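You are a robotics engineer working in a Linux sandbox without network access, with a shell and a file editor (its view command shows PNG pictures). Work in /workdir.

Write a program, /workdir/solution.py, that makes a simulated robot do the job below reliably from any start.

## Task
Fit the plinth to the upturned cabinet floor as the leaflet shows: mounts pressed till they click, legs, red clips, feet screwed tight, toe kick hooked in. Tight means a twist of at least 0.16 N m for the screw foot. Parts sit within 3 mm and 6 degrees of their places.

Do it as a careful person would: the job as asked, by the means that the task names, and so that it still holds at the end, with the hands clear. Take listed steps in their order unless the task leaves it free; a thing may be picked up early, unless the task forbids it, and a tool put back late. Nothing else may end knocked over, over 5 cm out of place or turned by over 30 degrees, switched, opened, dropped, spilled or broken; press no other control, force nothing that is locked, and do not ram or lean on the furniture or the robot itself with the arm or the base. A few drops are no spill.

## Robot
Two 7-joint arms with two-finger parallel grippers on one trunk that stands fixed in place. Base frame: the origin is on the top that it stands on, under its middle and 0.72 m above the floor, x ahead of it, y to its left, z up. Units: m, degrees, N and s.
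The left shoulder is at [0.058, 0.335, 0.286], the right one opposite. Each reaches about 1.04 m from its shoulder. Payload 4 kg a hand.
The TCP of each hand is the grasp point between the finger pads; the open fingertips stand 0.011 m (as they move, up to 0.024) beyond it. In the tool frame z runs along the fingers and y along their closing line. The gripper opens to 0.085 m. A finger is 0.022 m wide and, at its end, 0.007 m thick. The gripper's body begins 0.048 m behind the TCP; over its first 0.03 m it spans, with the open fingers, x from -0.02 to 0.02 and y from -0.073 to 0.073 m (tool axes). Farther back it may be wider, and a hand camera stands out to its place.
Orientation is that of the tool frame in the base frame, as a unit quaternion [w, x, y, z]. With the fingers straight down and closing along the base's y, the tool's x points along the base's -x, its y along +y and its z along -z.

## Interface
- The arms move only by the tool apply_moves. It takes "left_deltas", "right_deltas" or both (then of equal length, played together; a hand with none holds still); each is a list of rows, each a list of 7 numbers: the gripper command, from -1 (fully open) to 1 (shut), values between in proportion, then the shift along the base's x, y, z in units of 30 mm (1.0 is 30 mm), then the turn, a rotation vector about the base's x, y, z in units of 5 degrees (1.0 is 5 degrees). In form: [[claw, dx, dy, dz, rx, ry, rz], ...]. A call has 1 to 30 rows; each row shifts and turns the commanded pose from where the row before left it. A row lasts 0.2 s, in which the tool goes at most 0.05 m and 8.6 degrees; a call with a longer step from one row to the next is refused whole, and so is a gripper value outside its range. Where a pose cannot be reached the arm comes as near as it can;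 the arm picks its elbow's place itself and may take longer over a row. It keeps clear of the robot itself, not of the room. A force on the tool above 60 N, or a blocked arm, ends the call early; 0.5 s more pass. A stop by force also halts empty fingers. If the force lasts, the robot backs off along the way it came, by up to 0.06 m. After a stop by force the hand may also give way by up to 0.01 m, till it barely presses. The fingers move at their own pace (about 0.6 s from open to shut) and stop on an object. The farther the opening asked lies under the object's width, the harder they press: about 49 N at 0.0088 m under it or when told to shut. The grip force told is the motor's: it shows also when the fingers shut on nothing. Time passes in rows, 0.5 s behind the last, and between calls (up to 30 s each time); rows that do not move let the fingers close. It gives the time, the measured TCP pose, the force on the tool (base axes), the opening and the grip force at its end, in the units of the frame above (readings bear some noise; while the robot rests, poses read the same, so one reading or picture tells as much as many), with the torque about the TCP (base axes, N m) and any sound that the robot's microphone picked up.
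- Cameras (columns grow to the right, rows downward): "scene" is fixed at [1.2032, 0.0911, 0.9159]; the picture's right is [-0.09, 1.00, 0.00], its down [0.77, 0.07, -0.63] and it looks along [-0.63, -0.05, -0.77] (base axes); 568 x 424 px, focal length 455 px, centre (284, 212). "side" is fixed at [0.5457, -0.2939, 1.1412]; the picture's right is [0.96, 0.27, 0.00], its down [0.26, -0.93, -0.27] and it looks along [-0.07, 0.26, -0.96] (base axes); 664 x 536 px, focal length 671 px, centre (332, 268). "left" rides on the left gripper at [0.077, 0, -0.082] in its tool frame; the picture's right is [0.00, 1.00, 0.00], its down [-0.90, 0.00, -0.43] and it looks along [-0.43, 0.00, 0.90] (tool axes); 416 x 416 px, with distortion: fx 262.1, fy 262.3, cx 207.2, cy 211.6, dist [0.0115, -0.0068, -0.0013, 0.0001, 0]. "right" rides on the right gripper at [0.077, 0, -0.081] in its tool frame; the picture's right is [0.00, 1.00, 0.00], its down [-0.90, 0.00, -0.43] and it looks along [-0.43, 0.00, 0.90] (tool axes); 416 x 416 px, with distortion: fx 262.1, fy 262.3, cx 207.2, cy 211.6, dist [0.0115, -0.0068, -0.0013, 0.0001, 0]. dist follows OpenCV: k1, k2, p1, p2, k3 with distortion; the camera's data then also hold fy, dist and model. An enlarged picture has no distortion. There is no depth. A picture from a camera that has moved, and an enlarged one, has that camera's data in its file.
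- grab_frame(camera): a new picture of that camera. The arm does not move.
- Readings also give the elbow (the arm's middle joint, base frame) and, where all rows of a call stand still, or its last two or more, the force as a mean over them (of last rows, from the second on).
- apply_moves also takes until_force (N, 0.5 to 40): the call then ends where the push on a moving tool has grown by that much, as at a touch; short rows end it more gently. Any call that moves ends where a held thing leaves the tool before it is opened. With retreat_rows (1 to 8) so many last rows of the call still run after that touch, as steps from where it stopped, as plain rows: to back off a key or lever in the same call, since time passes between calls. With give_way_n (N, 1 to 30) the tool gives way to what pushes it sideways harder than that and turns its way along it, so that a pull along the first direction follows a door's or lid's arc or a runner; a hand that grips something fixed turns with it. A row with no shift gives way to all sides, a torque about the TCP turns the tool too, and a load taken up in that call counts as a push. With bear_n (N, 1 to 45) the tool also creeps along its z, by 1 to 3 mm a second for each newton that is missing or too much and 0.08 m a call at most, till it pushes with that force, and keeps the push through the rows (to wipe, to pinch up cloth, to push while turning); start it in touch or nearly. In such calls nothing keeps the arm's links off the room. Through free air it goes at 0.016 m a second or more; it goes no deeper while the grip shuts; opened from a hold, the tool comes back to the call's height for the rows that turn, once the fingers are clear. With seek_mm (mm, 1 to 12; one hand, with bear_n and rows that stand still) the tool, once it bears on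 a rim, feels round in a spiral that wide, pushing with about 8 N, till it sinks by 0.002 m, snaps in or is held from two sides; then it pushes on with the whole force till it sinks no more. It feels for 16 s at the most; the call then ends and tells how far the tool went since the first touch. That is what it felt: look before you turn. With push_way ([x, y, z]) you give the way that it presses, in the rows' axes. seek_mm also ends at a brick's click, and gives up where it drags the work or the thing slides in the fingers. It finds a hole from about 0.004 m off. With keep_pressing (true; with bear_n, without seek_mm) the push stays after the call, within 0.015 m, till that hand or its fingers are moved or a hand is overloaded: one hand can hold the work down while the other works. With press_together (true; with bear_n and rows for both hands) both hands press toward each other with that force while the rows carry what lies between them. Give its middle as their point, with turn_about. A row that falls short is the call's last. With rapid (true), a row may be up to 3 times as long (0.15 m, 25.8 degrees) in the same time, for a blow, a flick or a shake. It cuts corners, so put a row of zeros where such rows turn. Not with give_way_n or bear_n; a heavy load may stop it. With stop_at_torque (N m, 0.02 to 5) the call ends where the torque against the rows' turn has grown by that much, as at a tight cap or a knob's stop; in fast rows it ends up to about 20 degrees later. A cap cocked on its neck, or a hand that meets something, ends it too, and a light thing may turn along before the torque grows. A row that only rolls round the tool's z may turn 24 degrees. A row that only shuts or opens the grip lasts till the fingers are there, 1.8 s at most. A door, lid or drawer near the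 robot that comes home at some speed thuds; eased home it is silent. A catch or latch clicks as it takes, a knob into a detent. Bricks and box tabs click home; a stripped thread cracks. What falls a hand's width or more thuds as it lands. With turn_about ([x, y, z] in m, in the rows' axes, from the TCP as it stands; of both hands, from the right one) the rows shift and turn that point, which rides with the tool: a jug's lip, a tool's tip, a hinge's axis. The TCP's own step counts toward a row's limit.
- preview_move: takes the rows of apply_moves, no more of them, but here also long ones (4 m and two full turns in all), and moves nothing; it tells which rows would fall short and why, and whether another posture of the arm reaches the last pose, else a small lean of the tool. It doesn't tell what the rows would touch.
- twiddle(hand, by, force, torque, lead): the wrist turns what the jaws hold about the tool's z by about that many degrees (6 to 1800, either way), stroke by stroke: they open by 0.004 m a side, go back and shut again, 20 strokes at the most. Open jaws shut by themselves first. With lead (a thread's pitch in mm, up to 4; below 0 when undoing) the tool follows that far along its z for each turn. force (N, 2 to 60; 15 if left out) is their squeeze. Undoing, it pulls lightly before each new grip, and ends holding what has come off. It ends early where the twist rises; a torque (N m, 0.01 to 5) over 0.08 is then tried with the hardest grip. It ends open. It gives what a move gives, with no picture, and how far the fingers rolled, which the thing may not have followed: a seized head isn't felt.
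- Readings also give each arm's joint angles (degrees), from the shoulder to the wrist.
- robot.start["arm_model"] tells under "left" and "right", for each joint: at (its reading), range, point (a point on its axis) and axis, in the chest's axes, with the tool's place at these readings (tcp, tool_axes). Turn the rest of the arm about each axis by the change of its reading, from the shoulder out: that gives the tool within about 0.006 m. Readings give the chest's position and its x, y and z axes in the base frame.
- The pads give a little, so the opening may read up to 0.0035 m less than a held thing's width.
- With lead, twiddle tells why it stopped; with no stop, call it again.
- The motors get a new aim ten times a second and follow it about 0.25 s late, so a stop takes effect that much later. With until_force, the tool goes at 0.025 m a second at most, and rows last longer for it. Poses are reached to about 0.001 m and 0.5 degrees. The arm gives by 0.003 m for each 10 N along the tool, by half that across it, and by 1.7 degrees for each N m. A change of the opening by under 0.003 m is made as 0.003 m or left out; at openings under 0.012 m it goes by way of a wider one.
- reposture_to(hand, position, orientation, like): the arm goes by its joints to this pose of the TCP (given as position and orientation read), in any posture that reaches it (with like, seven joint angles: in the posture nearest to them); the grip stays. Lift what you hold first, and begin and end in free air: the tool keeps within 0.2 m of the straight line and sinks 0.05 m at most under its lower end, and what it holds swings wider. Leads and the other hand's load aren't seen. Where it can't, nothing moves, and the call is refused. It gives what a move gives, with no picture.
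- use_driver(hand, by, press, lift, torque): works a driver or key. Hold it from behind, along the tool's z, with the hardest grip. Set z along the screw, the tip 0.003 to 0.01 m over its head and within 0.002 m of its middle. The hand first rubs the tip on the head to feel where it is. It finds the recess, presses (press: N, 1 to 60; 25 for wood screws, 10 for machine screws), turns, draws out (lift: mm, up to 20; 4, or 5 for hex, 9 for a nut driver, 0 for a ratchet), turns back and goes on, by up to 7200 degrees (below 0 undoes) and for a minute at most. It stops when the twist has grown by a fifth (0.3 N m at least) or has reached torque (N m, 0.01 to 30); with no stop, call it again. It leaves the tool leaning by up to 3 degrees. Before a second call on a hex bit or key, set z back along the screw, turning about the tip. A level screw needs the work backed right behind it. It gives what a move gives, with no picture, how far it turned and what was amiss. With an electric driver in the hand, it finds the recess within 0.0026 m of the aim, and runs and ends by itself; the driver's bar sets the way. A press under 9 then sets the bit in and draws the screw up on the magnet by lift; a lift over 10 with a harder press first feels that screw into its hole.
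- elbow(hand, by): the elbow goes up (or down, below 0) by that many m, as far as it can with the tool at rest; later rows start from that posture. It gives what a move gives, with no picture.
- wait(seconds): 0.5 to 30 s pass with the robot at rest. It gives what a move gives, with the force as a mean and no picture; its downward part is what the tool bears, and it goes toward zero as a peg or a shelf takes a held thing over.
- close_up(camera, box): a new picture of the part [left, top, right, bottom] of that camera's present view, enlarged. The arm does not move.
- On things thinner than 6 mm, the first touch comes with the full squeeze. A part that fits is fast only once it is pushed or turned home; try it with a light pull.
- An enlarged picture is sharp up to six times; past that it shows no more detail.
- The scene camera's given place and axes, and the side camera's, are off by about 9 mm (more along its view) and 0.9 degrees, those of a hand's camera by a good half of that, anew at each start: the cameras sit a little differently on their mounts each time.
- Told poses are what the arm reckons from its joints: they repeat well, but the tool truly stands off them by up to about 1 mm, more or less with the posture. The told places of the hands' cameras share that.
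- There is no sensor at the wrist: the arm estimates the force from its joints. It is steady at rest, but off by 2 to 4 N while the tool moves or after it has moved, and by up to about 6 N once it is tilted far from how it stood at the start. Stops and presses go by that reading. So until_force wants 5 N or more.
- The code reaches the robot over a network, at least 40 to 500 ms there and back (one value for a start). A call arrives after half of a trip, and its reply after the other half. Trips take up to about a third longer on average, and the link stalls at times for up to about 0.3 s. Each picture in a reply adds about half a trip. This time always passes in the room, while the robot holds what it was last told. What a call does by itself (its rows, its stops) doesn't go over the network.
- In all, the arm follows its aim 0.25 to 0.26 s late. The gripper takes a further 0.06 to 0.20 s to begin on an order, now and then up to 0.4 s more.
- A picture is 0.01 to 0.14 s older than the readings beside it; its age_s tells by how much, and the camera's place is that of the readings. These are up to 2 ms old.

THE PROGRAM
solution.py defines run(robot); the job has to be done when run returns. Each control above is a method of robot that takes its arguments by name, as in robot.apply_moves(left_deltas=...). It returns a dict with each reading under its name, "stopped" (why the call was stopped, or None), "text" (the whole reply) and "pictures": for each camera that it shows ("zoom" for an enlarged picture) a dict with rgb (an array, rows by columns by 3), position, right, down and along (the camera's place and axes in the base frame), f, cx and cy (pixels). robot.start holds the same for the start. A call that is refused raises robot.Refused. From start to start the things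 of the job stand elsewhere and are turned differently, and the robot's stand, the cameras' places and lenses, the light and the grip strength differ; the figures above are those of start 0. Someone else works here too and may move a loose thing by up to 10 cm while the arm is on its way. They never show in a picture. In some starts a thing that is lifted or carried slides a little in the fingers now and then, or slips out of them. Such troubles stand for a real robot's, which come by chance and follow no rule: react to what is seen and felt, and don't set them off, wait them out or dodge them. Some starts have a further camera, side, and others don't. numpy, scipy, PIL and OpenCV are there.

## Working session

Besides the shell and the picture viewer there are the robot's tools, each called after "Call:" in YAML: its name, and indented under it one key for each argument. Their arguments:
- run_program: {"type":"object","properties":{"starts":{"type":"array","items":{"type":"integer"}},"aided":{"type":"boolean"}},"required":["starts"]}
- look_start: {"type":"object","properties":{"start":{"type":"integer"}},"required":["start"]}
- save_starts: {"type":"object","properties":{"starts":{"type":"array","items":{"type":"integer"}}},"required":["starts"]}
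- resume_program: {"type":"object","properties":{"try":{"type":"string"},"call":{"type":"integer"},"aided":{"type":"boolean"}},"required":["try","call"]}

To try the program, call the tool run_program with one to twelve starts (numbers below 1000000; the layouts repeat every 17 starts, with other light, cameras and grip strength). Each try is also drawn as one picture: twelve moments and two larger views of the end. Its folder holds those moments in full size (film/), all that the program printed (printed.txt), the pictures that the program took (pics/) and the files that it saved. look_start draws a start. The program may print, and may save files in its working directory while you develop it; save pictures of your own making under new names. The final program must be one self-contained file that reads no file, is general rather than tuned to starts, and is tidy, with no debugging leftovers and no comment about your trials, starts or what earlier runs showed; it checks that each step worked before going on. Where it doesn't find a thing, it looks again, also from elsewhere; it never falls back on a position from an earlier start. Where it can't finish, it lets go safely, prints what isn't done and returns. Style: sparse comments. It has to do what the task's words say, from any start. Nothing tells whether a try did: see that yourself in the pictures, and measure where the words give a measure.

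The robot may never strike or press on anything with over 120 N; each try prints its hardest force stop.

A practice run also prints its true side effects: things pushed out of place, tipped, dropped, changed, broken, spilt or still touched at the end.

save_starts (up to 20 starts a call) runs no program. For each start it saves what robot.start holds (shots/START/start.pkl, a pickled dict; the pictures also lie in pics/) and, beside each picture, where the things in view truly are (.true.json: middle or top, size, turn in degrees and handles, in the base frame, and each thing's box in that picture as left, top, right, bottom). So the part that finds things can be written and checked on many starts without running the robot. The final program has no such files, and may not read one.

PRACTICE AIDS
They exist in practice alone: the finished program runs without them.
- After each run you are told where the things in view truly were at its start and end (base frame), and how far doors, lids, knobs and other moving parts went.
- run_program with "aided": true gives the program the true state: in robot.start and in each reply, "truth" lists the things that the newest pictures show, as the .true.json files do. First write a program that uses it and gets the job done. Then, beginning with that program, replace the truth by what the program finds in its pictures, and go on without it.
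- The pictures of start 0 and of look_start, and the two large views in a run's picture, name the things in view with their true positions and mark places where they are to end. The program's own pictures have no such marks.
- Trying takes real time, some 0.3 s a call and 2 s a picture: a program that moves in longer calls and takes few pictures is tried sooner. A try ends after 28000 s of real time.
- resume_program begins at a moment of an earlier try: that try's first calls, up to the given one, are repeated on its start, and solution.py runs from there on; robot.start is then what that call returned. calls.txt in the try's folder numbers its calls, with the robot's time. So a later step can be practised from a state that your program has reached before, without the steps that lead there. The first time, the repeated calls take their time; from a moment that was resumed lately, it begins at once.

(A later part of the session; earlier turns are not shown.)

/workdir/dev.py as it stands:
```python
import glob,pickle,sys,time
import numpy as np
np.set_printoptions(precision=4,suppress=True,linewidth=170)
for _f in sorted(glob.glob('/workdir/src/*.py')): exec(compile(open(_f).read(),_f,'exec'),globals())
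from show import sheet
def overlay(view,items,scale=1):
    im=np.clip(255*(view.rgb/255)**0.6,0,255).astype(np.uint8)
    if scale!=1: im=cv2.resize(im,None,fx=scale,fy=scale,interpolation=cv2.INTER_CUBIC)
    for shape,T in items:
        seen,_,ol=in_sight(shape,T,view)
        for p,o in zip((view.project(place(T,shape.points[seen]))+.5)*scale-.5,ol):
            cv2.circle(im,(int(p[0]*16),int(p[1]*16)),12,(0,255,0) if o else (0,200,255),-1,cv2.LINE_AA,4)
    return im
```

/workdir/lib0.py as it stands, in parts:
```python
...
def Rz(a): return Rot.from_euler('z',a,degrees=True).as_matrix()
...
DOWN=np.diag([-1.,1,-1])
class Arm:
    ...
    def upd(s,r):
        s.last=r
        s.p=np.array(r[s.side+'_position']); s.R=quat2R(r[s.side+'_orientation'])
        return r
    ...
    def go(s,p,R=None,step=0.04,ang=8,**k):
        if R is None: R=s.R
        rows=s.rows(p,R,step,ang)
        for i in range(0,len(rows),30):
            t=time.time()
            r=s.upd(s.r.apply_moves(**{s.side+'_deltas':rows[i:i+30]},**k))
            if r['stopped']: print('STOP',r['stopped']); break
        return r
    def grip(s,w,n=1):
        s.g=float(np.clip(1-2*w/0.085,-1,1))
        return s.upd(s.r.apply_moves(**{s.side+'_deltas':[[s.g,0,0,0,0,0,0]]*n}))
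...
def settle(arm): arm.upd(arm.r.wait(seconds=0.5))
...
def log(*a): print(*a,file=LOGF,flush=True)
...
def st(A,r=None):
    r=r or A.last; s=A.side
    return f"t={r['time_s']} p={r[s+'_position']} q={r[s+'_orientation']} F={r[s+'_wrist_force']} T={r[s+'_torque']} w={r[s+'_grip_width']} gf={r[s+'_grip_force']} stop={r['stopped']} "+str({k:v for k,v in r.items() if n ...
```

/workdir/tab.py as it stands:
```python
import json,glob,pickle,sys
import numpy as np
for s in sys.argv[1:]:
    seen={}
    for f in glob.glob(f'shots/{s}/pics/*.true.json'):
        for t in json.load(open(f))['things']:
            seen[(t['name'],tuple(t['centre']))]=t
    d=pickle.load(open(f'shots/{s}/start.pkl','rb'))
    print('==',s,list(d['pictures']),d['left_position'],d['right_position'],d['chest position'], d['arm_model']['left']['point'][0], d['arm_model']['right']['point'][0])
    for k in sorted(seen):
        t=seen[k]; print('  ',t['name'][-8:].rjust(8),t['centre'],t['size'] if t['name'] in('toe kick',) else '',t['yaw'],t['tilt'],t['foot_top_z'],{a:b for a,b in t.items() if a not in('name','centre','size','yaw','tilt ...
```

View /workdir/start0/pics/000_scene.png

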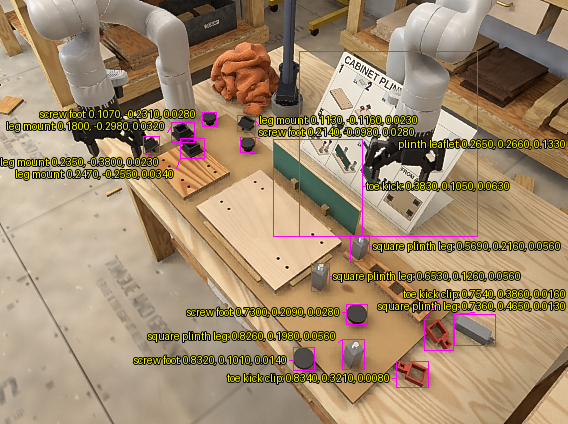

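```bash
cd /workdir && python3 tab.py 0 1 2 3 4 5 6 7 8 9 10 11 12 13 14 15 50 | cut -c1-110; cat geo_parts2.py | head -80; cat geo_cal.py
```

```text
== 0 ['scene', 'right', 'left', 'side'] [0.534, 0.2676, 0.2612] [0.499, -0.3355, 0.2447] [-0.0001, -0.0, 0.285
   eg mount [0.113, -0.116, 0.023]  169.0 31 [-0.01, 0.057] 
   eg mount [0.18, -0.298, 0.032]  133.0 0 [0.014, 0.05] 
   eg mount [0.235, -0.38, 0.023]  -154.0 31 [-0.01, 0.057] 
   eg mount [0.247, -0.255, 0.034]  45.0 0 [0.016, 0.052] 
    leaflet [0.265, 0.266, 0.133]  44.0 0 [0.0, 0.265] 
   rew foot [0.107, -0.231, 0.028]  160.0 0 [0.014, 0.042] 
   rew foot [0.214, -0.098, 0.028]  173.0 0 [0.014, 0.042] 
   rew foot [0.73, 0.209, 0.028]  102.0 0 [0.014, 0.042] 
   rew foot [0.832, 0.101, 0.014]  -74.0 0 [0.0, 0.028] 
   inth leg [0.569, 0.216, 0.056]  45.0 0 [0.014, 0.097] 
   inth leg [0.653, 0.126, 0.056]  151.0 0 [0.014, 0.097] 
   inth leg [0.736, 0.465, 0.013]  59.0 90 [0.0, 0.026] 
   inth leg [0.826, 0.198, 0.056]  126.0 0 [0.014, 0.097] 
   toe kick [0.383, 0.105, 0.063] [0.32, 0.026, 0.098] 45.0 0 [0.014, 0.112] 
   ick clip [0.754, 0.386, 0.016]  130.0 17 [0.0, 0.032] 
   ick clip [0.834, 0.321, 0.008]  -22.0 0 [0.0, 0.016] 
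== 1 ['scene', 'right', 'left', 'side'] [0.388, 0.2471, 0.3615] [0.4995, -0.3346, 0.2447] [0.0001, -0.0, 0.285
   eg mount [0.143, -0.069, 0.019]  117.0 3 [-0.001, 0.039] 
   eg mount [0.175, -0.279, 0.032]  131.0 0 [0.014, 0.05] 
   eg mount [0.318, -0.184, 0.034]  45.0 0 [0.016, 0.052] 
   eg mount [0.409, -0.192, 0.03]  152.0 30 [0.004, 0.057] 
    leaflet [0.206, 0.235, 0.133]  47.0 0 [0.0, 0.265] 
   rew foot [0.182, -0.003, 0.014]  -56.0 180 [0.0, 0.028] 
   rew foot [0.184, -0.184, 0.028]  -130.0 0 [0.014, 0.042] 
   rew foot [0.679, 0.245, 0.028]  -58.0 0 [0.014, 0.042] 
   rew foot [0.689, 0.088, 0.028]  118.0 0 [0.014, 0.042] 
   inth leg [0.569, 0.216, 0.056]  45.0 0 [0.014, 0.097] 
   inth leg [0.651, 0.401, 0.056]  -65.0 0 [0.014, 0.097] 
   inth leg [0.754, 0.426, 0.013]  132.0 90 [0.0, 0.026] 
   inth leg [0.831, 0.21, 0.056]  -26.0 0 [0.014, 0.097] 
   toe kick [0.353, 0.125, 0.049] [0.32, 0.026, 0.098] -134.0 0 [0.0, 0.098] 
   ick clip [0.548, 0.285, 0.022]  21.0 0 [0.014, 0.03] 
   ick clip [0.759, 0.031, 0.015]  -54.0 28 [0.0, 0.031] 
== 2 ['scene', 'right', 'left', 'side'] [0.519, 0.3122, 0.2596] [0.4256, -0.174, 0.3497] [0.0001, -0.0, 0.2857
   eg mount [0.141, -0.255, 0.032]  -98.0 0 [0.014, 0.05] 
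   eg mount [0.192, -0.329, 0.024]  56.0 26 [-0.006, 0.054] 
   eg mount [0.276, -0.135, 0.032]  60.0 0 [0.014, 0.05] 
   eg mount [0.443, -0.219, 0.03]  144.0 30 [0.004, 0.057] 
    leaflet [0.219, 0.208, 0.133]  39.0 0 [0.0, 0.265] 
   rew foot [0.117, -0.158, 0.028]  -139.0 0 [0.014, 0.042] 
   rew foot [0.161, -0.095, 0.028]  100.0 0 [0.014, 0.042] 
   rew foot [0.7, 0.219, 0.028]  45.0 0 [0.014, 0.042] 
   rew foot [0.817, 0.081, 0.014]  -93.0 0 [0.0, 0.028] 
   inth leg [0.549, 0.402, 0.013]  -136.0 90 [0.0, 0.026] 
   inth leg [0.569, 0.216, 0.056]  45.0 0 [0.014, 0.097] 
   inth leg [0.646, 0.148, 0.056]  155.0 0 [0.014, 0.097] 
   inth leg [0.83, 0.205, 0.056]  55.0 0 [0.014, 0.097] 
   toe kick [0.383, 0.105, 0.063] [0.32, 0.026, 0.098] 45.0 0 [0.014, 0.112] 
   ick clip [0.526, 0.278, 0.022]  57.0 0 [0.014, 0.03] 
   ick clip [0.631, 0.387, 0.022]  -14.0 0 [0.014, 0.03] 
== 3 ['scene', 'right', 'left', 'side'] [0.5722, 0.4001, 0.2814] [0.4389, -0.1363, 0.2849] [-0.0, 0.0, 0.2856]
   eg mount [0.074, -0.157, 0.023]  118.0 31 [-0.01, 0.057] 
   eg mount [0.114, -0.251, 0.024]  52.0 29 [-0.009, 0.056] 
   eg mount [0.175, -0.292, 0.032]  -59.0 0 [0.014, 0.05] 
   eg mount [0.188, -0.022, 0.016]  -142.0 30 [-0.01, 0.043] 
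   rew foot [0.174, -0.429, 0.014]  19.0 180 [0.0, 0.028] 
   rew foot [0.267, -0.111, 0.028]  -165.0 0 [0.014, 0.042] 
   rew foot [0.7, 0.219, 0.028]  45.0 0 [0.014, 0.042] 
   rew foot [0.812, 0.231, 0.028]  138.0 0 [0.014, 0.042] 
   inth leg [0.531, 0.355, 0.013]  -113.0 90 [0.0, 0.026] 
   inth leg [0.569, 0.216, 0.056]  45.0 0 [0.014, 0.097] 
   inth leg [0.631, 0.365, 0.056]  130.0 0 [0.014, 0.097] 
   inth leg [0.668, 0.397, 0.056]  -98.0 0 [0.014, 0.097] 
   toe kick [0.383, 0.105, 0.063] [0.32, 0.026, 0.098] 45.0 0 [0.014, 0.112] 
   ick clip [0.757, 0.157, 0.022]  104.0 0 [0.014, 0.03] 
   ick clip [0.768, 0.038, 0.016]  -12.0 23 [-0.003, 0.035] 
   et floor [0.499, -0.011, 0.023]  45.0 0 [0.014, 0.032] 
== 4 ['scene', 'right', 'left', 'side'] [0.3607, 0.697, 0.2859] [0.5355, -0.0954, 0.2652] [0.0001, 0.0001, 0.2
   eg mount [0.145, -0.125, 0.032]  -11.0 0 [0.014, 0.05] 
   eg mount [0.232, -0.35, 0.03]  66.0 30 [0.004, 0.057] 
   eg mount [0.247, -0.255, 0.034]  45.0 0 [0.016, 0.052] 
   eg mount [0.284, -0.113, 0.03]  -176.0 30 [0.004, 0.057] 
   rew foot [0.115, -0.226, 0.028]  -24.0 0 [0.014, 0.042] 
   rew foot [0.228, -0.06, 0.028]  54.0 0 [0.014, 0.042] 
   rew foot [0.716, 0.233, 0.028]  -58.0 0 [0.014, 0.042] 
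   rew foot [0.825, 0.206, 0.028]  165.0 0 [0.014, 0.042] 
   inth leg [0.535, 0.324, 0.042]  46.0 0 [0.0, 0.083] 
   inth leg [0.569, 0.216, 0.056]  45.0 0 [0.014, 0.097] 
   inth leg [0.57, 0.422, 0.013]  -31.0 90 [0.0, 0.026] 
   inth leg [0.612, 0.194, 0.056]  43.0 0 [0.014, 0.097] 
   toe kick [0.383, 0.105, 0.063] [0.32, 0.026, 0.098] 45.0 0 [0.014, 0.112] 
   ick clip [0.754, 0.167, 0.022]  -2.0 0 [0.014, 0.03] 
   ick clip [0.844, 0.326, 0.008]  147.0 0 [0.0, 0.016] 
   et floor [0.499, -0.011, 0.023]  45.0 0 [0.014, 0.032] 
== 5 ['scene', 'right', 'left', 'side'] [0.4126, 0.2033, 0.2904] [0.4991, -0.3348, 0.2445] [0.0001, -0.0003, 0
   eg mount [0.148, -0.088, 0.023]  89.0 31 [-0.01, 0.057] 
   eg mount [0.153, -0.265, 0.032]  -134.0 0 [0.014, 0.05] 
   eg mount [0.318, -0.184, 0.034]  45.0 0 [0.016, 0.052] 
   eg mount [0.378, -0.244, 0.034]  45.0 0 [0.016, 0.052] 
    leaflet [0.228, 0.239, 0.133]  39.0 0 [0.0, 0.265] 
   rew foot [0.083, -0.179, 0.028]  -176.0 0 [0.014, 0.042] 
   rew foot [0.207, -0.305, 0.028]  -7.0 0 [0.014, 0.042] 
   rew foot [0.521, 0.377, 0.014]  -143.0 180 [0.0, 0.028] 
   rew foot [0.725, 0.2, 0.028]  -153.0 0 [0.014, 0.042] 
   inth leg [0.457, 0.24, 0.042]  116.0 0 [0.0, 0.083] 
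   inth leg [0.569, 0.216, 0.056]  45.0 0 [0.014, 0.097] 
   inth leg [0.621, 0.185, 0.056]  139.0 0 [0.014, 0.097] 
   inth leg [0.675, 0.385, 0.056]  40.0 0 [0.014, 0.097] 
   toe kick [0.383, 0.105, 0.063] [0.32, 0.026, 0.098] 45.0 0 [0.014, 0.112] 
   ick clip [0.651, 0.127, 0.022]  -71.0 0 [0.014, 0.03] 
   ick clip [0.708, 0.076, 0.022]  -119.0 0 [0.014, 0.03] 
== 6 ['scene', 'right', 'left', 'side'] [0.3679, 0.2765, 0.3306] [0.4988, -0.3354, 0.2439] [0.0002, -0.0001, 0
   eg mount [0.206, -0.206, 0.03]  -136.0 30 [0.004, 0.057] 
   eg mount [0.257, -0.376, 0.032]  94.0 0 [0.014, 0.05] 
   eg mount [0.318, -0.184, 0.034]  45.0 0 [0.016, 0.052] 
   eg mount [0.378, -0.244, 0.034]  45.0 0 [0.016, 0.052] 
    leaflet [0.222, 0.245, 0.133]  47.0 0 [0.0, 0.265] 
   rew foot [0.066, -0.069, 0.014]  -57.0 180 [0.0, 0.028] 
   rew foot [0.245, -0.081, 0.028]  -61.0 0 [0.014, 0.042] 
   rew foot [0.468, 0.305, 0.014]  120.0 180 [0.0, 0.028] 
   rew foot [0.69, 0.229, 0.028]  108.0 0 [0.014, 0.042] 
   inth leg [0.569, 0.216, 0.056]  45.0 0 [0.014, 0.097] 
   inth leg [0.636, 0.395, 0.056]  -132.0 0 [0.014, 0.097] 
   inth leg [0.669, 0.129, 0.056]  97.0 0 [0.014, 0.097] 
   inth leg [0.713, 0.162, 0.056]  33.0 0 [0.014, 0.097] 
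   toe kick [0.383, 0.105, 0.063] [0.32, 0.026, 0.098] 45.0 0 [0.014, 0.112] 
   ick clip [0.558, 0.311, 0.022]  -54.0 0 [0.014, 0.03] 
   ick clip [0.843, 0.234, 0.022]  -31.0 0 [0.014, 0.03] 
== 7 ['scene', 'right', 'left', 'side'] [0.4681, 0.2754, 0.3547] [0.4978, -0.2182, 0.2766] [0.0, -0.0001, 0.28
   eg mount [0.406, -0.358, 0.032]  -8.0 0 [0.014, 0.05] 
   eg mount [0.499, -0.173, 0.03]  118.0 30 [0.004, 0.057] 
   eg mount [0.508, -0.383, 0.03]  121.0 30 [0.004, 0.057] 
   eg mount [0.64, -0.205, 0.034]  90.0 0 [0.016, 0.052] 
   ig board [0.535, 0.045, 0.021]  90.0 0 [0.0, 0.042] 
   rew foot [0.385, -0.153, 0.028]  -9.0 0 [0.014, 0.042] 
   rew foot [0.505, 0.392, 0.028]  -179.0 0 [0.014, 0.042] 
   rew foot [0.585, 0.546, 0.014]  -164.0 180 [0.0, 0.028] 
   rew foot [0.633, -0.389, 0.028]  -1.0 0 [0.014, 0.042] 
   inth leg [0.294, 0.302, 0.013]  -95.0 90 [0.0, 0.026] 
   inth leg [0.403, 0.336, 0.056]  -56.0 0 [0.014, 0.097] 
   inth leg [0.45, 0.255, 0.056]  90.0 0 [0.014, 0.097] 
   inth leg [0.726, 0.397, 0.042]  -137.0 0 [0.0, 0.083] 
   toe kick [0.396, 0.045, 0.063] [0.32, 0.026, 0.098] 90.0 0 [0.014, 0.112] 
   ick clip [0.383, 0.404, 0.022]  29.0 0 [0.014, 0.03] 
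   ick clip [0.665, 0.338, 0.022]  -28.0 0 [0.014, 0.03] 
== 8 ['scene', 'right', 'left', 'side'] [0.4289, 0.1655, 0.2887] [0.4841, -0.2476, 0.2658] [-0.0001, -0.0, 0.2
   eg mount [0.351, -0.248, 0.023]  -157.0 31 [-0.01, 0.057] 
   eg mount [0.495, -0.381, 0.032]  -167.0 0 [0.014, 0.05] 
   eg mount [0.634, -0.405, 0.024]  -123.0 26 [-0.006, 0.054] 
   eg mount [0.64, -0.205, 0.034]  90.0 0 [0.016, 0.052] 
   rew foot [0.395, -0.365, 0.028]  -111.0 0 [0.014, 0.042] 
   rew foot [0.464, -0.183, 0.028]  110.0 0 [0.014, 0.042] 
   rew foot [0.576, 0.328, 0.028]  -164.0 0 [0.014, 0.042] 
   rew foot [0.654, 0.354, 0.028]  32.0 0 [0.014, 0.042] 
   inth leg [0.333, 0.344, 0.042]  -165.0 0 [0.0, 0.083] 
   inth leg [0.395, 0.341, 0.056]  -137.0 0 [0.014, 0.097] 
   inth leg [0.45, 0.255, 0.056]  90.0 0 [0.014, 0.097] 
   inth leg [0.494, 0.275, 0.056]  -147.0 0 [0.014, 0.097] 
   toe kick [0.396, 0.045, 0.063] [0.32, 0.026, 0.098] 90.0 0 [0.014, 0.112] 
   ick clip [0.649, 0.436, 0.022]  6.0 0 [0.014, 0.03] 
   ick clip [0.689, 0.269, 0.022]  -89.0 0 [0.014, 0.03] 
   et floor [0.56, 0.045, 0.023]  90.0 0 [0.014, 0.032] 
== 9 ['scene', 'right', 'left', 'side'] [0.3947, 0.2371, 0.3184] [0.4995, -0.3356, 0.2445] [-0.0, 0.0, 0.2859]
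   eg mount [0.13, -0.223, 0.032]  -12.0 0 [0.014, 0.05] 
   eg mount [0.169, -0.118, 0.032]  117.0 0 [0.014, 0.05] 
   eg mount [0.253, -0.398, 0.023]  71.0 31 [-0.01, 0.057] 
   eg mount [0.281, -0.14, 0.03]  44.0 30 [0.004, 0.057] 
    leaflet [0.217, 0.241, 0.133]  47.0 0 [0.0, 0.265] 
   rew foot [0.09, -0.13, 0.021]  -135.0 90 [-0.009, 0.051] 
   rew foot [0.154, 0.001, 0.014]  177.0 180 [0.0, 0.028] 
   rew foot [0.708, 0.086, 0.028]  138.0 0 [0.014, 0.042] 
   rew foot [0.722, 0.213, 0.028]  -100.0 0 [0.014, 0.042] 
   inth leg [0.445, 0.285, 0.013]  78.0 90 [0.0, 0.026] 
   inth leg [0.527, 0.392, 0.013]  -115.0 90 [0.0, 0.026] 
   inth leg [0.569, 0.216, 0.056]  45.0 0 [0.014, 0.097] 
   inth leg [0.825, 0.26, 0.056]  31.0 0 [0.014, 0.097] 
   toe kick [0.383, 0.105, 0.063] [0.32, 0.026, 0.098] 45.0 0 [0.014, 0.112] 
   ick clip [0.652, 0.167, 0.022]  60.0 0 [0.014, 0.03] 
   ick clip [0.741, 0.408, 0.015]  -61.0 15 [0.0, 0.03] 
== 10 ['scene', 'right', 'left', 'side'] [0.4224, 0.1824, 0.2594] [0.4359, -0.1468, 0.3359] [0.0, 0.0, 0.2858]
   eg mount [0.112, -0.133, 0.032]  31.0 0 [0.014, 0.05] 
   eg mount [0.15, -0.061, 0.019]  -41.0 3 [-0.001, 0.038] 
   eg mount [0.198, -0.151, 0.032]  133.0 0 [0.014, 0.05] 
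   eg mount [0.378, -0.244, 0.034]  45.0 0 [0.016, 0.052] 
    leaflet [0.263, 0.239, 0.133]  44.0 0 [0.0, 0.265] 
   rew foot [0.138, -0.393, 0.014]  -21.0 180 [0.0, 0.028] 
   rew foot [0.26, -0.366, 0.028]  46.0 0 [0.014, 0.042] 
   rew foot [0.723, 0.29, 0.028]  -120.0 0 [0.014, 0.042] 
   rew foot [0.733, 0.428, 0.014]  112.0 0 [0.0, 0.028] 
   inth leg [0.543, 0.25, 0.056]  -49.0 0 [0.014, 0.097] 
   inth leg [0.569, 0.216, 0.056]  45.0 0 [0.014, 0.097] 
   inth leg [0.652, 0.181, 0.056]  53.0 0 [0.014, 0.097] 
   inth leg [0.839, 0.314, 0.042]  63.0 0 [0.0, 0.083] 
   toe kick [0.383, 0.105, 0.063] [0.32, 0.026, 0.098] 45.0 0 [0.014, 0.112] 
   ick clip [0.643, 0.396, 0.022]  -120.0 0 [0.014, 0.03] 
   ick clip [0.827, 0.228, 0.022]  67.0 0 [0.014, 0.03] 
== 11 ['scene', 'right', 'left', 'side'] [0.4102, 0.2081, 0.2854] [0.4102, -0.2085, 0.3636] [-0.0, -0.0, 0.285
   eg mount [0.387, -0.226, 0.032]  87.0 0 [0.014, 0.05] 
   eg mount [0.401, -0.343, 0.032]  123.0 0 [0.014, 0.05] 
   eg mount [0.555, -0.305, 0.034]  90.0 0 [0.016, 0.052] 
   eg mount [0.573, -0.148, 0.03]  2.0 30 [0.004, 0.057] 
    leaflet [0.202, 0.054, 0.133]  92.0 0 [0.0, 0.265] 
   rew foot [0.452, -0.198, 0.028]  -158.0 0 [0.014, 0.042] 
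   rew foot [0.473, 0.515, 0.014]  -28.0 0 [0.0, 0.028] 
   rew foot [0.532, -0.386, 0.028]  118.0 0 [0.014, 0.042] 
   rew foot [0.54, 0.35, 0.028]  90.0 0 [0.014, 0.042] 
   inth leg [0.45, 0.255, 0.056]  90.0 0 [0.014, 0.097] 
   inth leg [0.507, 0.294, 0.056]  -37.0 0 [0.014, 0.097] 
   inth leg [0.573, 0.257, 0.056]  -33.0 0 [0.014, 0.097] 
   inth leg [0.729, 0.326, 0.042]  105.0 0 [0.0, 0.083] 
   toe kick [0.396, 0.045, 0.063] [0.32, 0.026, 0.098] 90.0 0 [0.014, 0.112] 
   ick clip [0.624, 0.489, 0.021]  -3.0 27 [0.0, 0.041] 
   ick clip [0.654, 0.347, 0.022]  131.0 0 [0.014, 0.03] 
== 12 ['scene', 'right', 'left', 'side'] [0.4327, 0.1554, 0.2807] [0.4316, -0.1586, 0.3126] [-0.0, -0.0001, 0.
   eg mount [0.356, -0.24, 0.023]  -38.0 31 [-0.01, 0.057] 
   eg mount [0.418, -0.348, 0.032]  -38.0 0 [0.014, 0.05] 
   eg mount [0.621, -0.425, 0.016]  21.0 30 [-0.01, 0.043] 
   eg mount [0.64, -0.305, 0.034]  90.0 0 [0.016, 0.052] 
   rew foot [0.356, 0.378, 0.021]  89.0 90 [-0.009, 0.051] 
   rew foot [0.449, -0.248, 0.028]  -15.0 0 [0.014, 0.042] 
   rew foot [0.506, -0.371, 0.028]  93.0 0 [0.014, 0.042] 
   rew foot [0.556, 0.359, 0.028]  -149.0 0 [0.014, 0.042] 
   inth leg [0.352, 0.293, 0.042]  -64.0 0 [0.0, 0.083] 
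   inth leg [0.45, 0.255, 0.056]  90.0 0 [0.014, 0.097] 
   inth leg [0.65, 0.442, 0.056]  -164.0 0 [0.014, 0.097] 
   inth leg [0.729, 0.256, 0.042]  -1.0 0 [0.0, 0.083] 
   toe kick [0.396, 0.045, 0.063] [0.32, 0.026, 0.098] 90.0 0 [0.014, 0.112] 
   ick clip [0.53, 0.435, 0.022]  -114.0 0 [0.014, 0.03] 
   ick clip [0.604, 0.504, 0.008]  -76.0 0 [0.0, 0.016] 
   et floor [0.56, 0.045, 0.023]  90.0 0 [0.014, 0.032] 
== 13 ['scene', 'right', 'left', 'side'] [0.4296, 0.6275, 0.3409] [0.4577, -0.2934, 0.3343] [-0.0001, -0.0, 0.
   eg mount [0.237, -0.071, 0.024]  141.0 26 [-0.005, 0.053] 
   eg mount [0.241, -0.364, 0.032]  145.0 0 [0.014, 0.05] 
   eg mount [0.343, -0.35, 0.034]  45.0 0 [0.016, 0.052] 
   eg mount [0.414, -0.279, 0.034]  45.0 0 [0.016, 0.052] 
   rew foot [0.22, -0.175, 0.028]  -26.0 0 [0.014, 0.042] 
   rew foot [0.317, -0.177, 0.028]  -155.0 0 [0.014, 0.042] 
   rew foot [0.712, 0.077, 0.028]  79.0 0 [0.014, 0.042] 
   rew foot [0.715, 0.182, 0.028]  129.0 0 [0.014, 0.042] 
   inth leg [0.578, 0.295, 0.042]  -169.0 0 [0.0, 0.083] 
   inth leg [0.605, 0.18, 0.056]  45.0 0 [0.014, 0.097] 
   inth leg [0.661, 0.128, 0.056]  -7.0 0 [0.014, 0.097] 
   inth leg [0.93, 0.273, 0.013]  -100.0 90 [0.0, 0.026] 
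   toe kick [0.418, 0.07, 0.063] [0.32, 0.026, 0.098] 45.0 0 [0.014, 0.112] 
   ick clip [0.643, 0.346, 0.017]  -58.0 33 [-0.002, 0.036] 
   ick clip [0.727, -0.072, 0.017]  80.0 20 [-0.002, 0.036] 
   et floor [0.534, -0.046, 0.023]  45.0 0 [0.014, 0.032] 
== 14 ['scene', 'right', 'left', 'side'] [0.4199, 0.1868, 0.3642] [0.4226, -0.1802, 0.3131] [-0.0, -0.0002, 0.
   eg mount [0.182, -0.144, 0.032]  4.0 0 [0.014, 0.05] 
   eg mount [0.193, -0.35, 0.023]  44.0 31 [-0.01, 0.057] 
   eg mount [0.288, -0.396, 0.03]  163.0 30 [0.004, 0.057] 
   eg mount [0.414, -0.279, 0.034]  45.0 0 [0.016, 0.052] 
    leaflet [0.302, 0.238, 0.133]  58.0 0 [0.0, 0.265] 
   rew foot [0.155, -0.216, 0.028]  133.0 0 [0.014, 0.042] 
   rew foot [0.259, -0.218, 0.028]  73.0 0 [0.014, 0.042] 
   rew foot [0.669, 0.132, 0.028]  -40.0 0 [0.014, 0.042] 
   rew foot [0.709, 0.186, 0.028]  -150.0 0 [0.014, 0.042] 
   inth leg [0.605, 0.18, 0.056]  45.0 0 [0.014, 0.097] 
   inth leg [0.623, 0.35, 0.042]  -24.0 0 [0.0, 0.083] 
   inth leg [0.792, 0.422, 0.013]  117.0 90 [0.0, 0.026] 
   inth leg [0.837, 0.154, 0.056]  -103.0 0 [0.014, 0.097] 
   toe kick [0.418, 0.07, 0.063] [0.32, 0.026, 0.098] 45.0 0 [0.014, 0.112] 
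   ick clip [0.581, 0.236, 0.022]  -18.0 0 [0.014, 0.03] 
   ick clip [0.817, 0.353, 0.008]  4.0 0 [0.0, 0.016] 
== 15 ['scene', 'right', 'left', 'side'] [0.4753, 0.2637, 0.321] [0.4386, -0.1385, 0.317] [0.0002, -0.0, 0.285
   eg mount [0.115, -0.087, 0.016]  -168.0 30 [-0.01, 0.043] 
   eg mount [0.18, -0.017, 0.021]  25.0 102 [-0.004, 0.047] 
   eg mount [0.25, -0.359, 0.032]  -63.0 0 [0.014, 0.05] 
   eg mount [0.378, -0.244, 0.034]  45.0 0 [0.016, 0.052] 
   rew foot [0.124, -0.229, 0.028]  155.0 0 [0.014, 0.042] 
   rew foot [0.284, -0.152, 0.028]  134.0 0 [0.014, 0.042] 
   rew foot [0.733, 0.192, 0.028]  -152.0 0 [0.014, 0.042] 
   rew foot [0.826, 0.281, 0.028]  119.0 0 [0.014, 0.042] 
   inth leg [0.517, 0.334, 0.042]  60.0 0 [0.0, 0.083] 
   inth leg [0.528, 0.279, 0.056]  130.0 0 [0.014, 0.097] 
   inth leg [0.569, 0.216, 0.056]  45.0 0 [0.014, 0.097] 
   inth leg [0.768, 0.119, 0.056]  -161.0 0 [0.014, 0.097] 
   toe kick [0.383, 0.105, 0.063] [0.32, 0.026, 0.098] 45.0 0 [0.014, 0.112] 
   ick clip [0.638, 0.173, 0.022]  -29.0 0 [0.014, 0.03] 
   ick clip [0.726, 0.068, 0.022]  104.0 0 [0.014, 0.03] 
   et floor [0.499, -0.011, 0.023]  45.0 0 [0.014, 0.032] 
== 50 ['scene', 'right', 'left', 'side'] [0.4875, 0.3418, 0.2621] [0.4985, -0.3353, 0.2623] [0.0, -0.0, 0.2858
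   eg mount [0.141, -0.039, 0.016]  66.0 30 [-0.01, 0.043] 
   eg mount [0.197, -0.205, 0.032]  148.0 0 [0.014, 0.05] 
   eg mount [0.216, -0.418, 0.018]  135.0 180 [0.0, 0.036] 
   eg mount [0.378, -0.244, 0.034]  45.0 0 [0.016, 0.052] 
    leaflet [0.226, 0.253, 0.133]  41.0 0 [0.0, 0.265] 
   rew foot [0.088, -0.165, 0.028]  112.0 0 [0.014, 0.042] 
   rew foot [0.305, -0.106, 0.028]  169.0 0 [0.014, 0.042] 
   rew foot [0.697, 0.24, 0.028]  18.0 0 [0.014, 0.042] 
   rew foot [0.757, 0.378, 0.014]  -4.0 0 [0.0, 0.028] 
   inth leg [0.511, 0.33, 0.042]  -32.0 0 [0.0, 0.083] 
   inth leg [0.563, 0.297, 0.056]  -62.0 0 [0.014, 0.097] 
   inth leg [0.569, 0.216, 0.056]  45.0 0 [0.014, 0.097] 
   inth leg [0.694, 0.437, 0.042]  -37.0 0 [0.0, 0.083] 
   toe kick [0.383, 0.105, 0.063] [0.32, 0.026, 0.098] 45.0 0 [0.014, 0.112] 
   ick clip [0.652, 0.128, 0.022]  148.0 0 [0.014, 0.03] 
   ick clip [0.815, 0.208, 0.022]  169.0 0 [0.014, 0.03] 
from geo_parts import *
def mount(p):
    return Shape([[rect(p['px'],p['py'],p['z0']),rect(p['px'],p['py'],p['z1'])],
      [rect(18,18,p['z1']),rect(18,18,18),rect(14.85,14.85,18),rect(13.35,13.35,16.5),rect(13.35,13.35,p['zf'])]]+
      [[circle(p['r0'],-18,x),circle(p['r1'],-12,x),circle(p['r1'],p['z0'],x)] for x in(-16,16)],1.5)
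def kick(p):
    L=[block(-160,160,p['y0'],5,-49,49)]
    for x in(-p['x'],p['x']):
        L+=[block(x-p['pw'],x+p['pw'],5,p['py'],p['pz0'],p['pz1']),block(x-p['aw'],x+p['aw'],p['py'],p['ay'],p['az0'],p['az1']),
            [circle(p['r0'],p['z0'],x,p['y'],8),circle(p['r'],p['z1'],x,p['y'],8),circle(p['r'],p['az0'],x,p['y'],8)]]
    return Shape(L,1.5)
if __name__=='__main__':
  out=[]
  dims(mount,dict(px=27.8,py=21.8,z0=-5.7,z1=-1.3,zf=-1,r0=1.6,r1=3.9),range(40,46),ini([.3185,-.1845,.034],45,[.3188,-.1856,.0561],135))
  out+=dims(leg,dict(b=11.5,z0=-38.5,z1=26.5,t=11.5,z2=29.5,r=5.2,z3=39.5,r1=4.8,z4=41.5),range(48,55),ini([.569,.216,.0555],45,[.569,.216,.0796],135))[:2]
  dims(foot,dict(b=6.2,z0=-14,s=13,z1=4),range(56,62),ini([.679,.245,.028],45,[.6791,.2451,.0478],135))
  vs=[V(k) for k in range(72,78)]
  T=pose([.353,.125,.049],turn(Z,-134))@pose([0,-.008,0])
  T=fit(Shape([block(-160,160,-5,5,-49,49)]),T,vs,(4,3,3,2,2,1,1,1)); print(T)
  out+=[(72,ortho(vs[0],T@pose([.115,.005,0],np.c_[X,Z,-Y]),-30,50,-55,55,4,5)),(72,ortho(vs[0],T@pose([.115,.018,0],np.c_[X,Z,-Y]),-30,50,-55,55,4,5)),
    (73,ortho(vs[1],T@pose([.115,0,0],np.c_[Y,Z,X]),-30,50,-55,55,4,5)),(76,ortho(vs[4],T@pose([-.115,0,0],np.c_[Y,Z,X]),-30,50,-55,55,4,5)),(74,ortho(vs[2],T@pose([.115,0,0.049]),-30,50,-55,55,4,5))]
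  sheet(out,'v/a.png',4)
from dev import *
D=pickle.load(open('runs/008_start1/geo1.pkl','rb'))
HP=np.array([[sx*x,y,0] for sx in(-1,1) for y in(-0.045,0.065) for x in(0.099,0.131)])
RN=Rotation.from_rotvec([-20.03,-20.0,88.42],degrees=True).as_matrix()
def told(d):
    p=d['pic']; Rc=Rotation.from_matrix(np.c_[p['right'],p['down'],p['along']]).as_matrix()
    return pose(d['p']+Rc@RN.T@np.array([0.077,0,-0.0815]),Rc)
def blobs(v):
    g=v.rgb.mean(2); bg=cv2.medianBlur(g.astype(np.uint8),61).astype(np.float32)
    n,lab,st,cen=cv2.connectedComponentsWithStats((g<0.62*bg).astype(np.uint8))
    return [cen[i] for i in range(1,n) if 80<st[i,4]<600 and .7<st[i,2]/st[i,3]<1.4 and st[i,4]>.68*st[i,2]*st[i,3]]
J0=pose([0.4985,-0.0106,0.032],turn(Z,45)); CAL={}
for side in('left','right'):
    O=[]
    for d in D:
        if d['tag']=='cal' and d['side']==side:
            v=View(d['pic'],told(d))
            for c in blobs(v):
                e=np.linalg.norm(place(J0,HP)-v.on_plane(c,0.032),axis=1)
                if e.min()<0.014: O.append((e.argmin(),v,c))
    def res(x):
        K=pose(x[:3],Rotation.from_rotvec(x[3:6]).as_matrix()); H=place(pose([x[6],x[7],0])@J0@pose(R=turn(Z,x[8])),HP); out=[]
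        for i,v,c in O:
            q=place(inv(v.T@K),H[i]); out+=list((q[:2]/q[2]-(c-v.centre)/v.f)*q[2]*1000)
        return np.array(out)
    s=least_squares(res,np.zeros(9),loss='soft_l1',f_scale=0.3); x=s.x
    CAL[side]=pose(x[:3],Rotation.from_rotvec(x[3:6]).as_matrix())
    if __name__=='__main__': print(side,len(O),x[:3]*1e3,np.degrees(x[3:6]),x[6:8]*1e3,x[8],np.sqrt(np.mean(s.fun**2)))
def V(k): return View(D[k]['pic'],told(D[k])@CAL[D[k]['side']])
def ortho(v,T,x0,x1,y0,y1,s,grid=10):
    xs=np.arange(x0,x1,1/s); ys=np.arange(y1,y0,-1/s)
    P=place(T,np.stack([*np.meshgrid(xs,ys),np.zeros((len(ys),len(xs)))],-1)*MM)
    uv=v.project(P); im=np.clip(255*(v.sample(uv)/255)**0.6,0,255).astype(np.uint8); im[((uv<0)|(uv>v.size)).any(-1)]=0
    for x in range(int(np.ceil(x0/grid)*grid),x1,grid):
        c=int((x-x0)*s); im[::(2 if x%(5*grid)==0 else 5),c]=(255,0,0)
        if x%(5*grid)==0: cv2.putText(im,str(x),(c+2,24),0,.4,(255,255,0))
    for y in range(int(np.ceil((y0+1)/grid)*grid),y1,grid):
        c=int((y1-y)*s); im[c,::(2 if y%(5*grid)==0 else 5)]=(255,0,0)
        if y%(5*grid)==0: cv2.putText(im,str(y),(2,c-2),0,.4,(255,255,0))
    return im
if __name__=='__main__':
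    out=[]
    for k in(28,30,36):
        p,R,w=D[k]['other']; v=V(k)
        T=pose(p,R)@pose(R=np.c_[X,Z,-Y] if k==28 else np.c_[Y,Z,X])
        out.append((k,ortho(v,T,-110,120,-200,40,2.6)))
    sheet(out,'v/a.png',3)
```

```bash
cd /workdir && cat > exp5.py <<'EOF'
def tr(A,name,near):
    r=A.r.grab_frame(camera='scene')
    c=[t for t in r['truth'] if t['name'].endswith(name)]
    t=min(c,key=lambda t:np.linalg.norm(np.array(t['centre'][:2])-near[:2])); log('  truth',t['name'],t['centre'],t['yaw'],t['tilt']); return t
def still(A,n=2,**k):
    r=A.upd(A.r.apply_moves(**{A.side+'_deltas':[[A.g,0,0,0,0,0,0]]*n},**k)); return r
def L(tag,A): log(tag,st(A)); 
def run(robot):
    Lh,Rh=Arm(robot,'left'),Arm(robot,'right')
    J=Rz(45); C=np.array([0.4985,-0.0106,0]); W=lambda x,y,z: C+J@np.array([x,y,z])/1000
    Lh.go([0.45,0.45,0.3],DOWN)
    # mounts by the right arm
    for src,yaw,dst,mode in (([.3183,-.1838,.034],45,(-115,-45),0),([.175,-.279,.032],131,(115,-45),1)):
        A=Rh; R=Rz(yaw-90*(yaw>90))@DOWN
        A.grip(0.06); A.go(np.array(src)+[0,0,.12],R); A.go(np.array(src)+[0,0,.025],R); A.grip(0); L('grip',A)
        A.go(np.array(src)+[0,0,.12],R); L('lift',A)
        R=Rz(45-90*(yaw>90))@DOWN
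        A.go(W(*dst,150),R); A.go(W(*dst,32+18+25+4),R); settle(A); L('hover',A)
        if mode==0:
            r=A.go(W(*dst,32+6+25-4),R,step=0.003,until_force=8); L('touch',A); log(r['text'])
            still(A); L('still',A)
            still(A); L('still',A)
            for k in range(8):
                r=A.upd(robot.apply_moves(right_deltas=[[A.g,0,0,-2/30,0,0,0],[A.g,0,0,0,0,0,0],[A.g,0,0,0,0,0,0]])); L('step',A)
                if abs(r['right_wrist_force'][2])>42: break
            log(r['text'])
        else:
            r=still(A,5,bear_n=40,seek_mm=3); L('seek',A); log(r['text'])
            still(A); L('still',A)
        A.grip(0.06); L('open',A); A.go(W(*dst,200),R); tr(A,'mount',W(*dst,0))
    Rh.go([0.4,-0.35,0.3],DOWN)
    A=Lh
    for src,yaw,dst,mode in (([.5692,.2157,.0555],45,(-115,-45),0),([.651,.401,.0555],25,(115,-45),1)):
        R=Rz(yaw)@DOWN
        A.grip(0.05); A.go(np.array(src)+[0,0,.15],R); A.go(np.array(src)+[0,0,.025],R); A.grip(0); L('grip',A)
        A.go(np.array(src)+[0,0,.16],R); R=Rz(45)@DOWN
        A.go(W(*dst,220),R); A.go(W(*dst,56+41.5+25+4),R); settle(A); L('hover',A)
        if mode==0:
            r=A.go(W(*dst,37+41.5+25-4),R,step=0.003,until_force=8); L('touch',A)
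            for k in range(8):
                r=A.upd(robot.apply_moves(left_deltas=[[A.g,0,0,-2/30,0,0,0],[A.g,0,0,0,0,0,0],[A.g,0,0,0,0,0,0]])); L('step',A)
                if abs(r['left_wrist_force'][2])>35: break
        else:
            r=still(A,5,bear_n=30,seek_mm=3); L('seek',A); log(r['text'])
        A.grip(0.05); L('open',A); A.go(W(*dst,240),R); tr(A,'leg',W(*dst,0))
    # clip
    src=np.array([.548,.285,.022])-Rz(21)@np.array([0,-.0105,0]); R=Rz(21-90)@DOWN; dst=(-115,-45)
    A.grip(0.05); A.go(src+[0,0,.2],R); A.go(src+[0,0,.017],R); A.grip(0); L('grip',A)
    A.go(src+[0,0,.2],R); R=Rz(45-90)@DOWN
    A.go(W(*dst,220),R); A.go(W(*dst,107+8+17+4),R); settle(A); L('hover',A)
    r=A.go(W(*dst,56+8+17-3),R,step=0.005,until_force=8); L('touch',A)
    if r['left_position'][2]>0.09: r=still(A,5,bear_n=15,seek_mm=3); L('seek',A); log(r['text'])
    A.grip(0.05); L('open',A); A.go(W(*dst,240),R); tr(A,'clip',W(*dst,0))
    # feet
    for src,dst,mode in (([.679,.245,.028],(-115,-45),0),([.689,.088,.028],(115,-45),1)):
        src=np.array(src); R=Rz(45)@DOWN
        A.grip(0.06); A.go(src+[0,0,.2],R); A.go(src+[0,0,.018],R); A.grip(0); L('grip',A)
        A.go(src+[0,0,.2],R); A.go(W(*dst,220),R); A.go(W(*dst,120+14+18+4),R); settle(A); L('hover',A)
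        r=A.go(W(*dst,107+14+18-3),R,step=0.003,until_force=6); L('touch',A); tr(A,'foot',W(*dst,0))
        if mode==0:
            for k in range(8):
                r=A.upd(robot.twiddle(hand='left',by=360,force=20,torque=0.25,lead=2)); L('twiddle',A); log(r['text'][:600]); tr(A,'foot',W(*dst,0))
                if r['stopped']: break
        else:
            for k in range(3):
                r=A.upd(robot.twiddle(hand='left',by=1800,force=20,torque=0.25,lead=3)); L('twiddle',A); log(r['text'][:600]); tr(A,'foot',W(*dst,0))
                if r['stopped']: break
        A.grip(0.06); A.go(W(*dst,240),R); tr(A,'foot',W(*dst,0))
EOF
cat lib0.py exp5.py > solution.py
```

```text
(no output)
```

Call:
run_program:
  starts: [1]
  aided: true

```text
start 1: the program ran to its end; ended at 427 s after 122 calls; force stops 0; side effects: none; picture: runs/009_start1/film.png
truly, at the start (base frame, m): square plinth leg middle [0.569, 0.216, 0.056], turned 45.0 degrees; square plinth leg middle [0.831, 0.21, 0.056], turned -26.0 degrees; square plinth leg middle [0.754, 0.426, 0.013], turned 132.0 degrees; square plinth leg middle [0.651, 0.401, 0.056], turned -65.0 degrees; toe kick clip middle [0.759, 0.031, 0.015], turned -54.0 degrees; toe kick clip middle [0.548, 0.285, 0.022], turned 21.0 degrees; toe kick middle [0.353, 0.125, 0.049], turned -134.0 degrees; leg mount middle [0.143, -0.069, 0.019], turned 117.0 degrees; leg mount middle [0.409, -0.192, 0.03], turned 152.0 degrees; leg mount middle [0.175, -0.279, 0.032], turned 131.0 degrees; leg mount middle [0.318, -0.184, 0.034], turned 45.0 degrees; screw foot middle [0.182, -0.003, 0.014], turned -56.0 degrees; screw foot middle [0.184, -0.184, 0.028], turned -130.0 degrees; screw foot middle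 [0.679, 0.245, 0.028], turned -58.0 degrees; screw foot middle [0.689, 0.088, 0.028], turned 118.0 degrees; plinth leaflet middle [0.206, 0.235, 0.133], turned 47.0 degrees
truly, at the end (base frame, m): square plinth leg middle [0.448, -0.124, 0.079], turned 46.0 degrees; square plinth leg middle [0.831, 0.21, 0.056], turned -26.0 degrees; square plinth leg middle [0.754, 0.426, 0.013], turned 132.0 degrees; square plinth leg middle [0.611, 0.038, 0.074], turned -46.0 degrees; toe kick clip middle [0.771, 0.016, 0.008], turned -55.0 degrees; toe kick clip middle [0.548, 0.285, 0.022], turned 21.0 degrees; toe kick middle [0.353, 0.125, 0.049], turned -134.0 degrees; leg mount middle [0.143, -0.069, 0.019], turned 117.0 degrees; leg mount middle [0.409, -0.192, 0.03], turned 152.0 degrees; leg mount middle [0.175, -0.279, 0.032], turned 131.0 degrees; leg mount middle [0.448, -0.124, 0.038], turned 45.0 degrees; screw foot middle [0.182, -0.003, 0.014], turned -56.0 degrees; screw foot middle [0.184, -0.184, 0.028], turned -130.0 degrees; screw foot middle [0.448, -0.124, 0.121], turned -54.0 degrees; screw foot middle [0.756, 0.041, 0.03], turned 103.0 degrees; upturned cabinet floor middle [0.498, -0.011, 0.023], turned 45.0 degrees
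STOP stopped in row 7 (right hand): the force on the tool changed by as much as was asked; the commanded pose now lies on the row's line, as far along as the tool got
STOP stopped in row 9 (left hand): the force on the tool changed by as much as was asked; the commanded pose now lies on the row's line, as far along as the tool got
STOP stopped in row 3 (left hand): the force on the tool changed by as much as was asked; the commanded pose now lies on the row's line, as far along as the tool got
STOP stopped in row 4 (left hand): the force on the tool changed by as much as was asked; the commanded pose now lies on the row's line, as far along as the tool got
STOP stopped in row 6 (left hand): the force on the tool changed by as much as was asked; the commanded pose now lies on the row's line, as far along as the tool got
```

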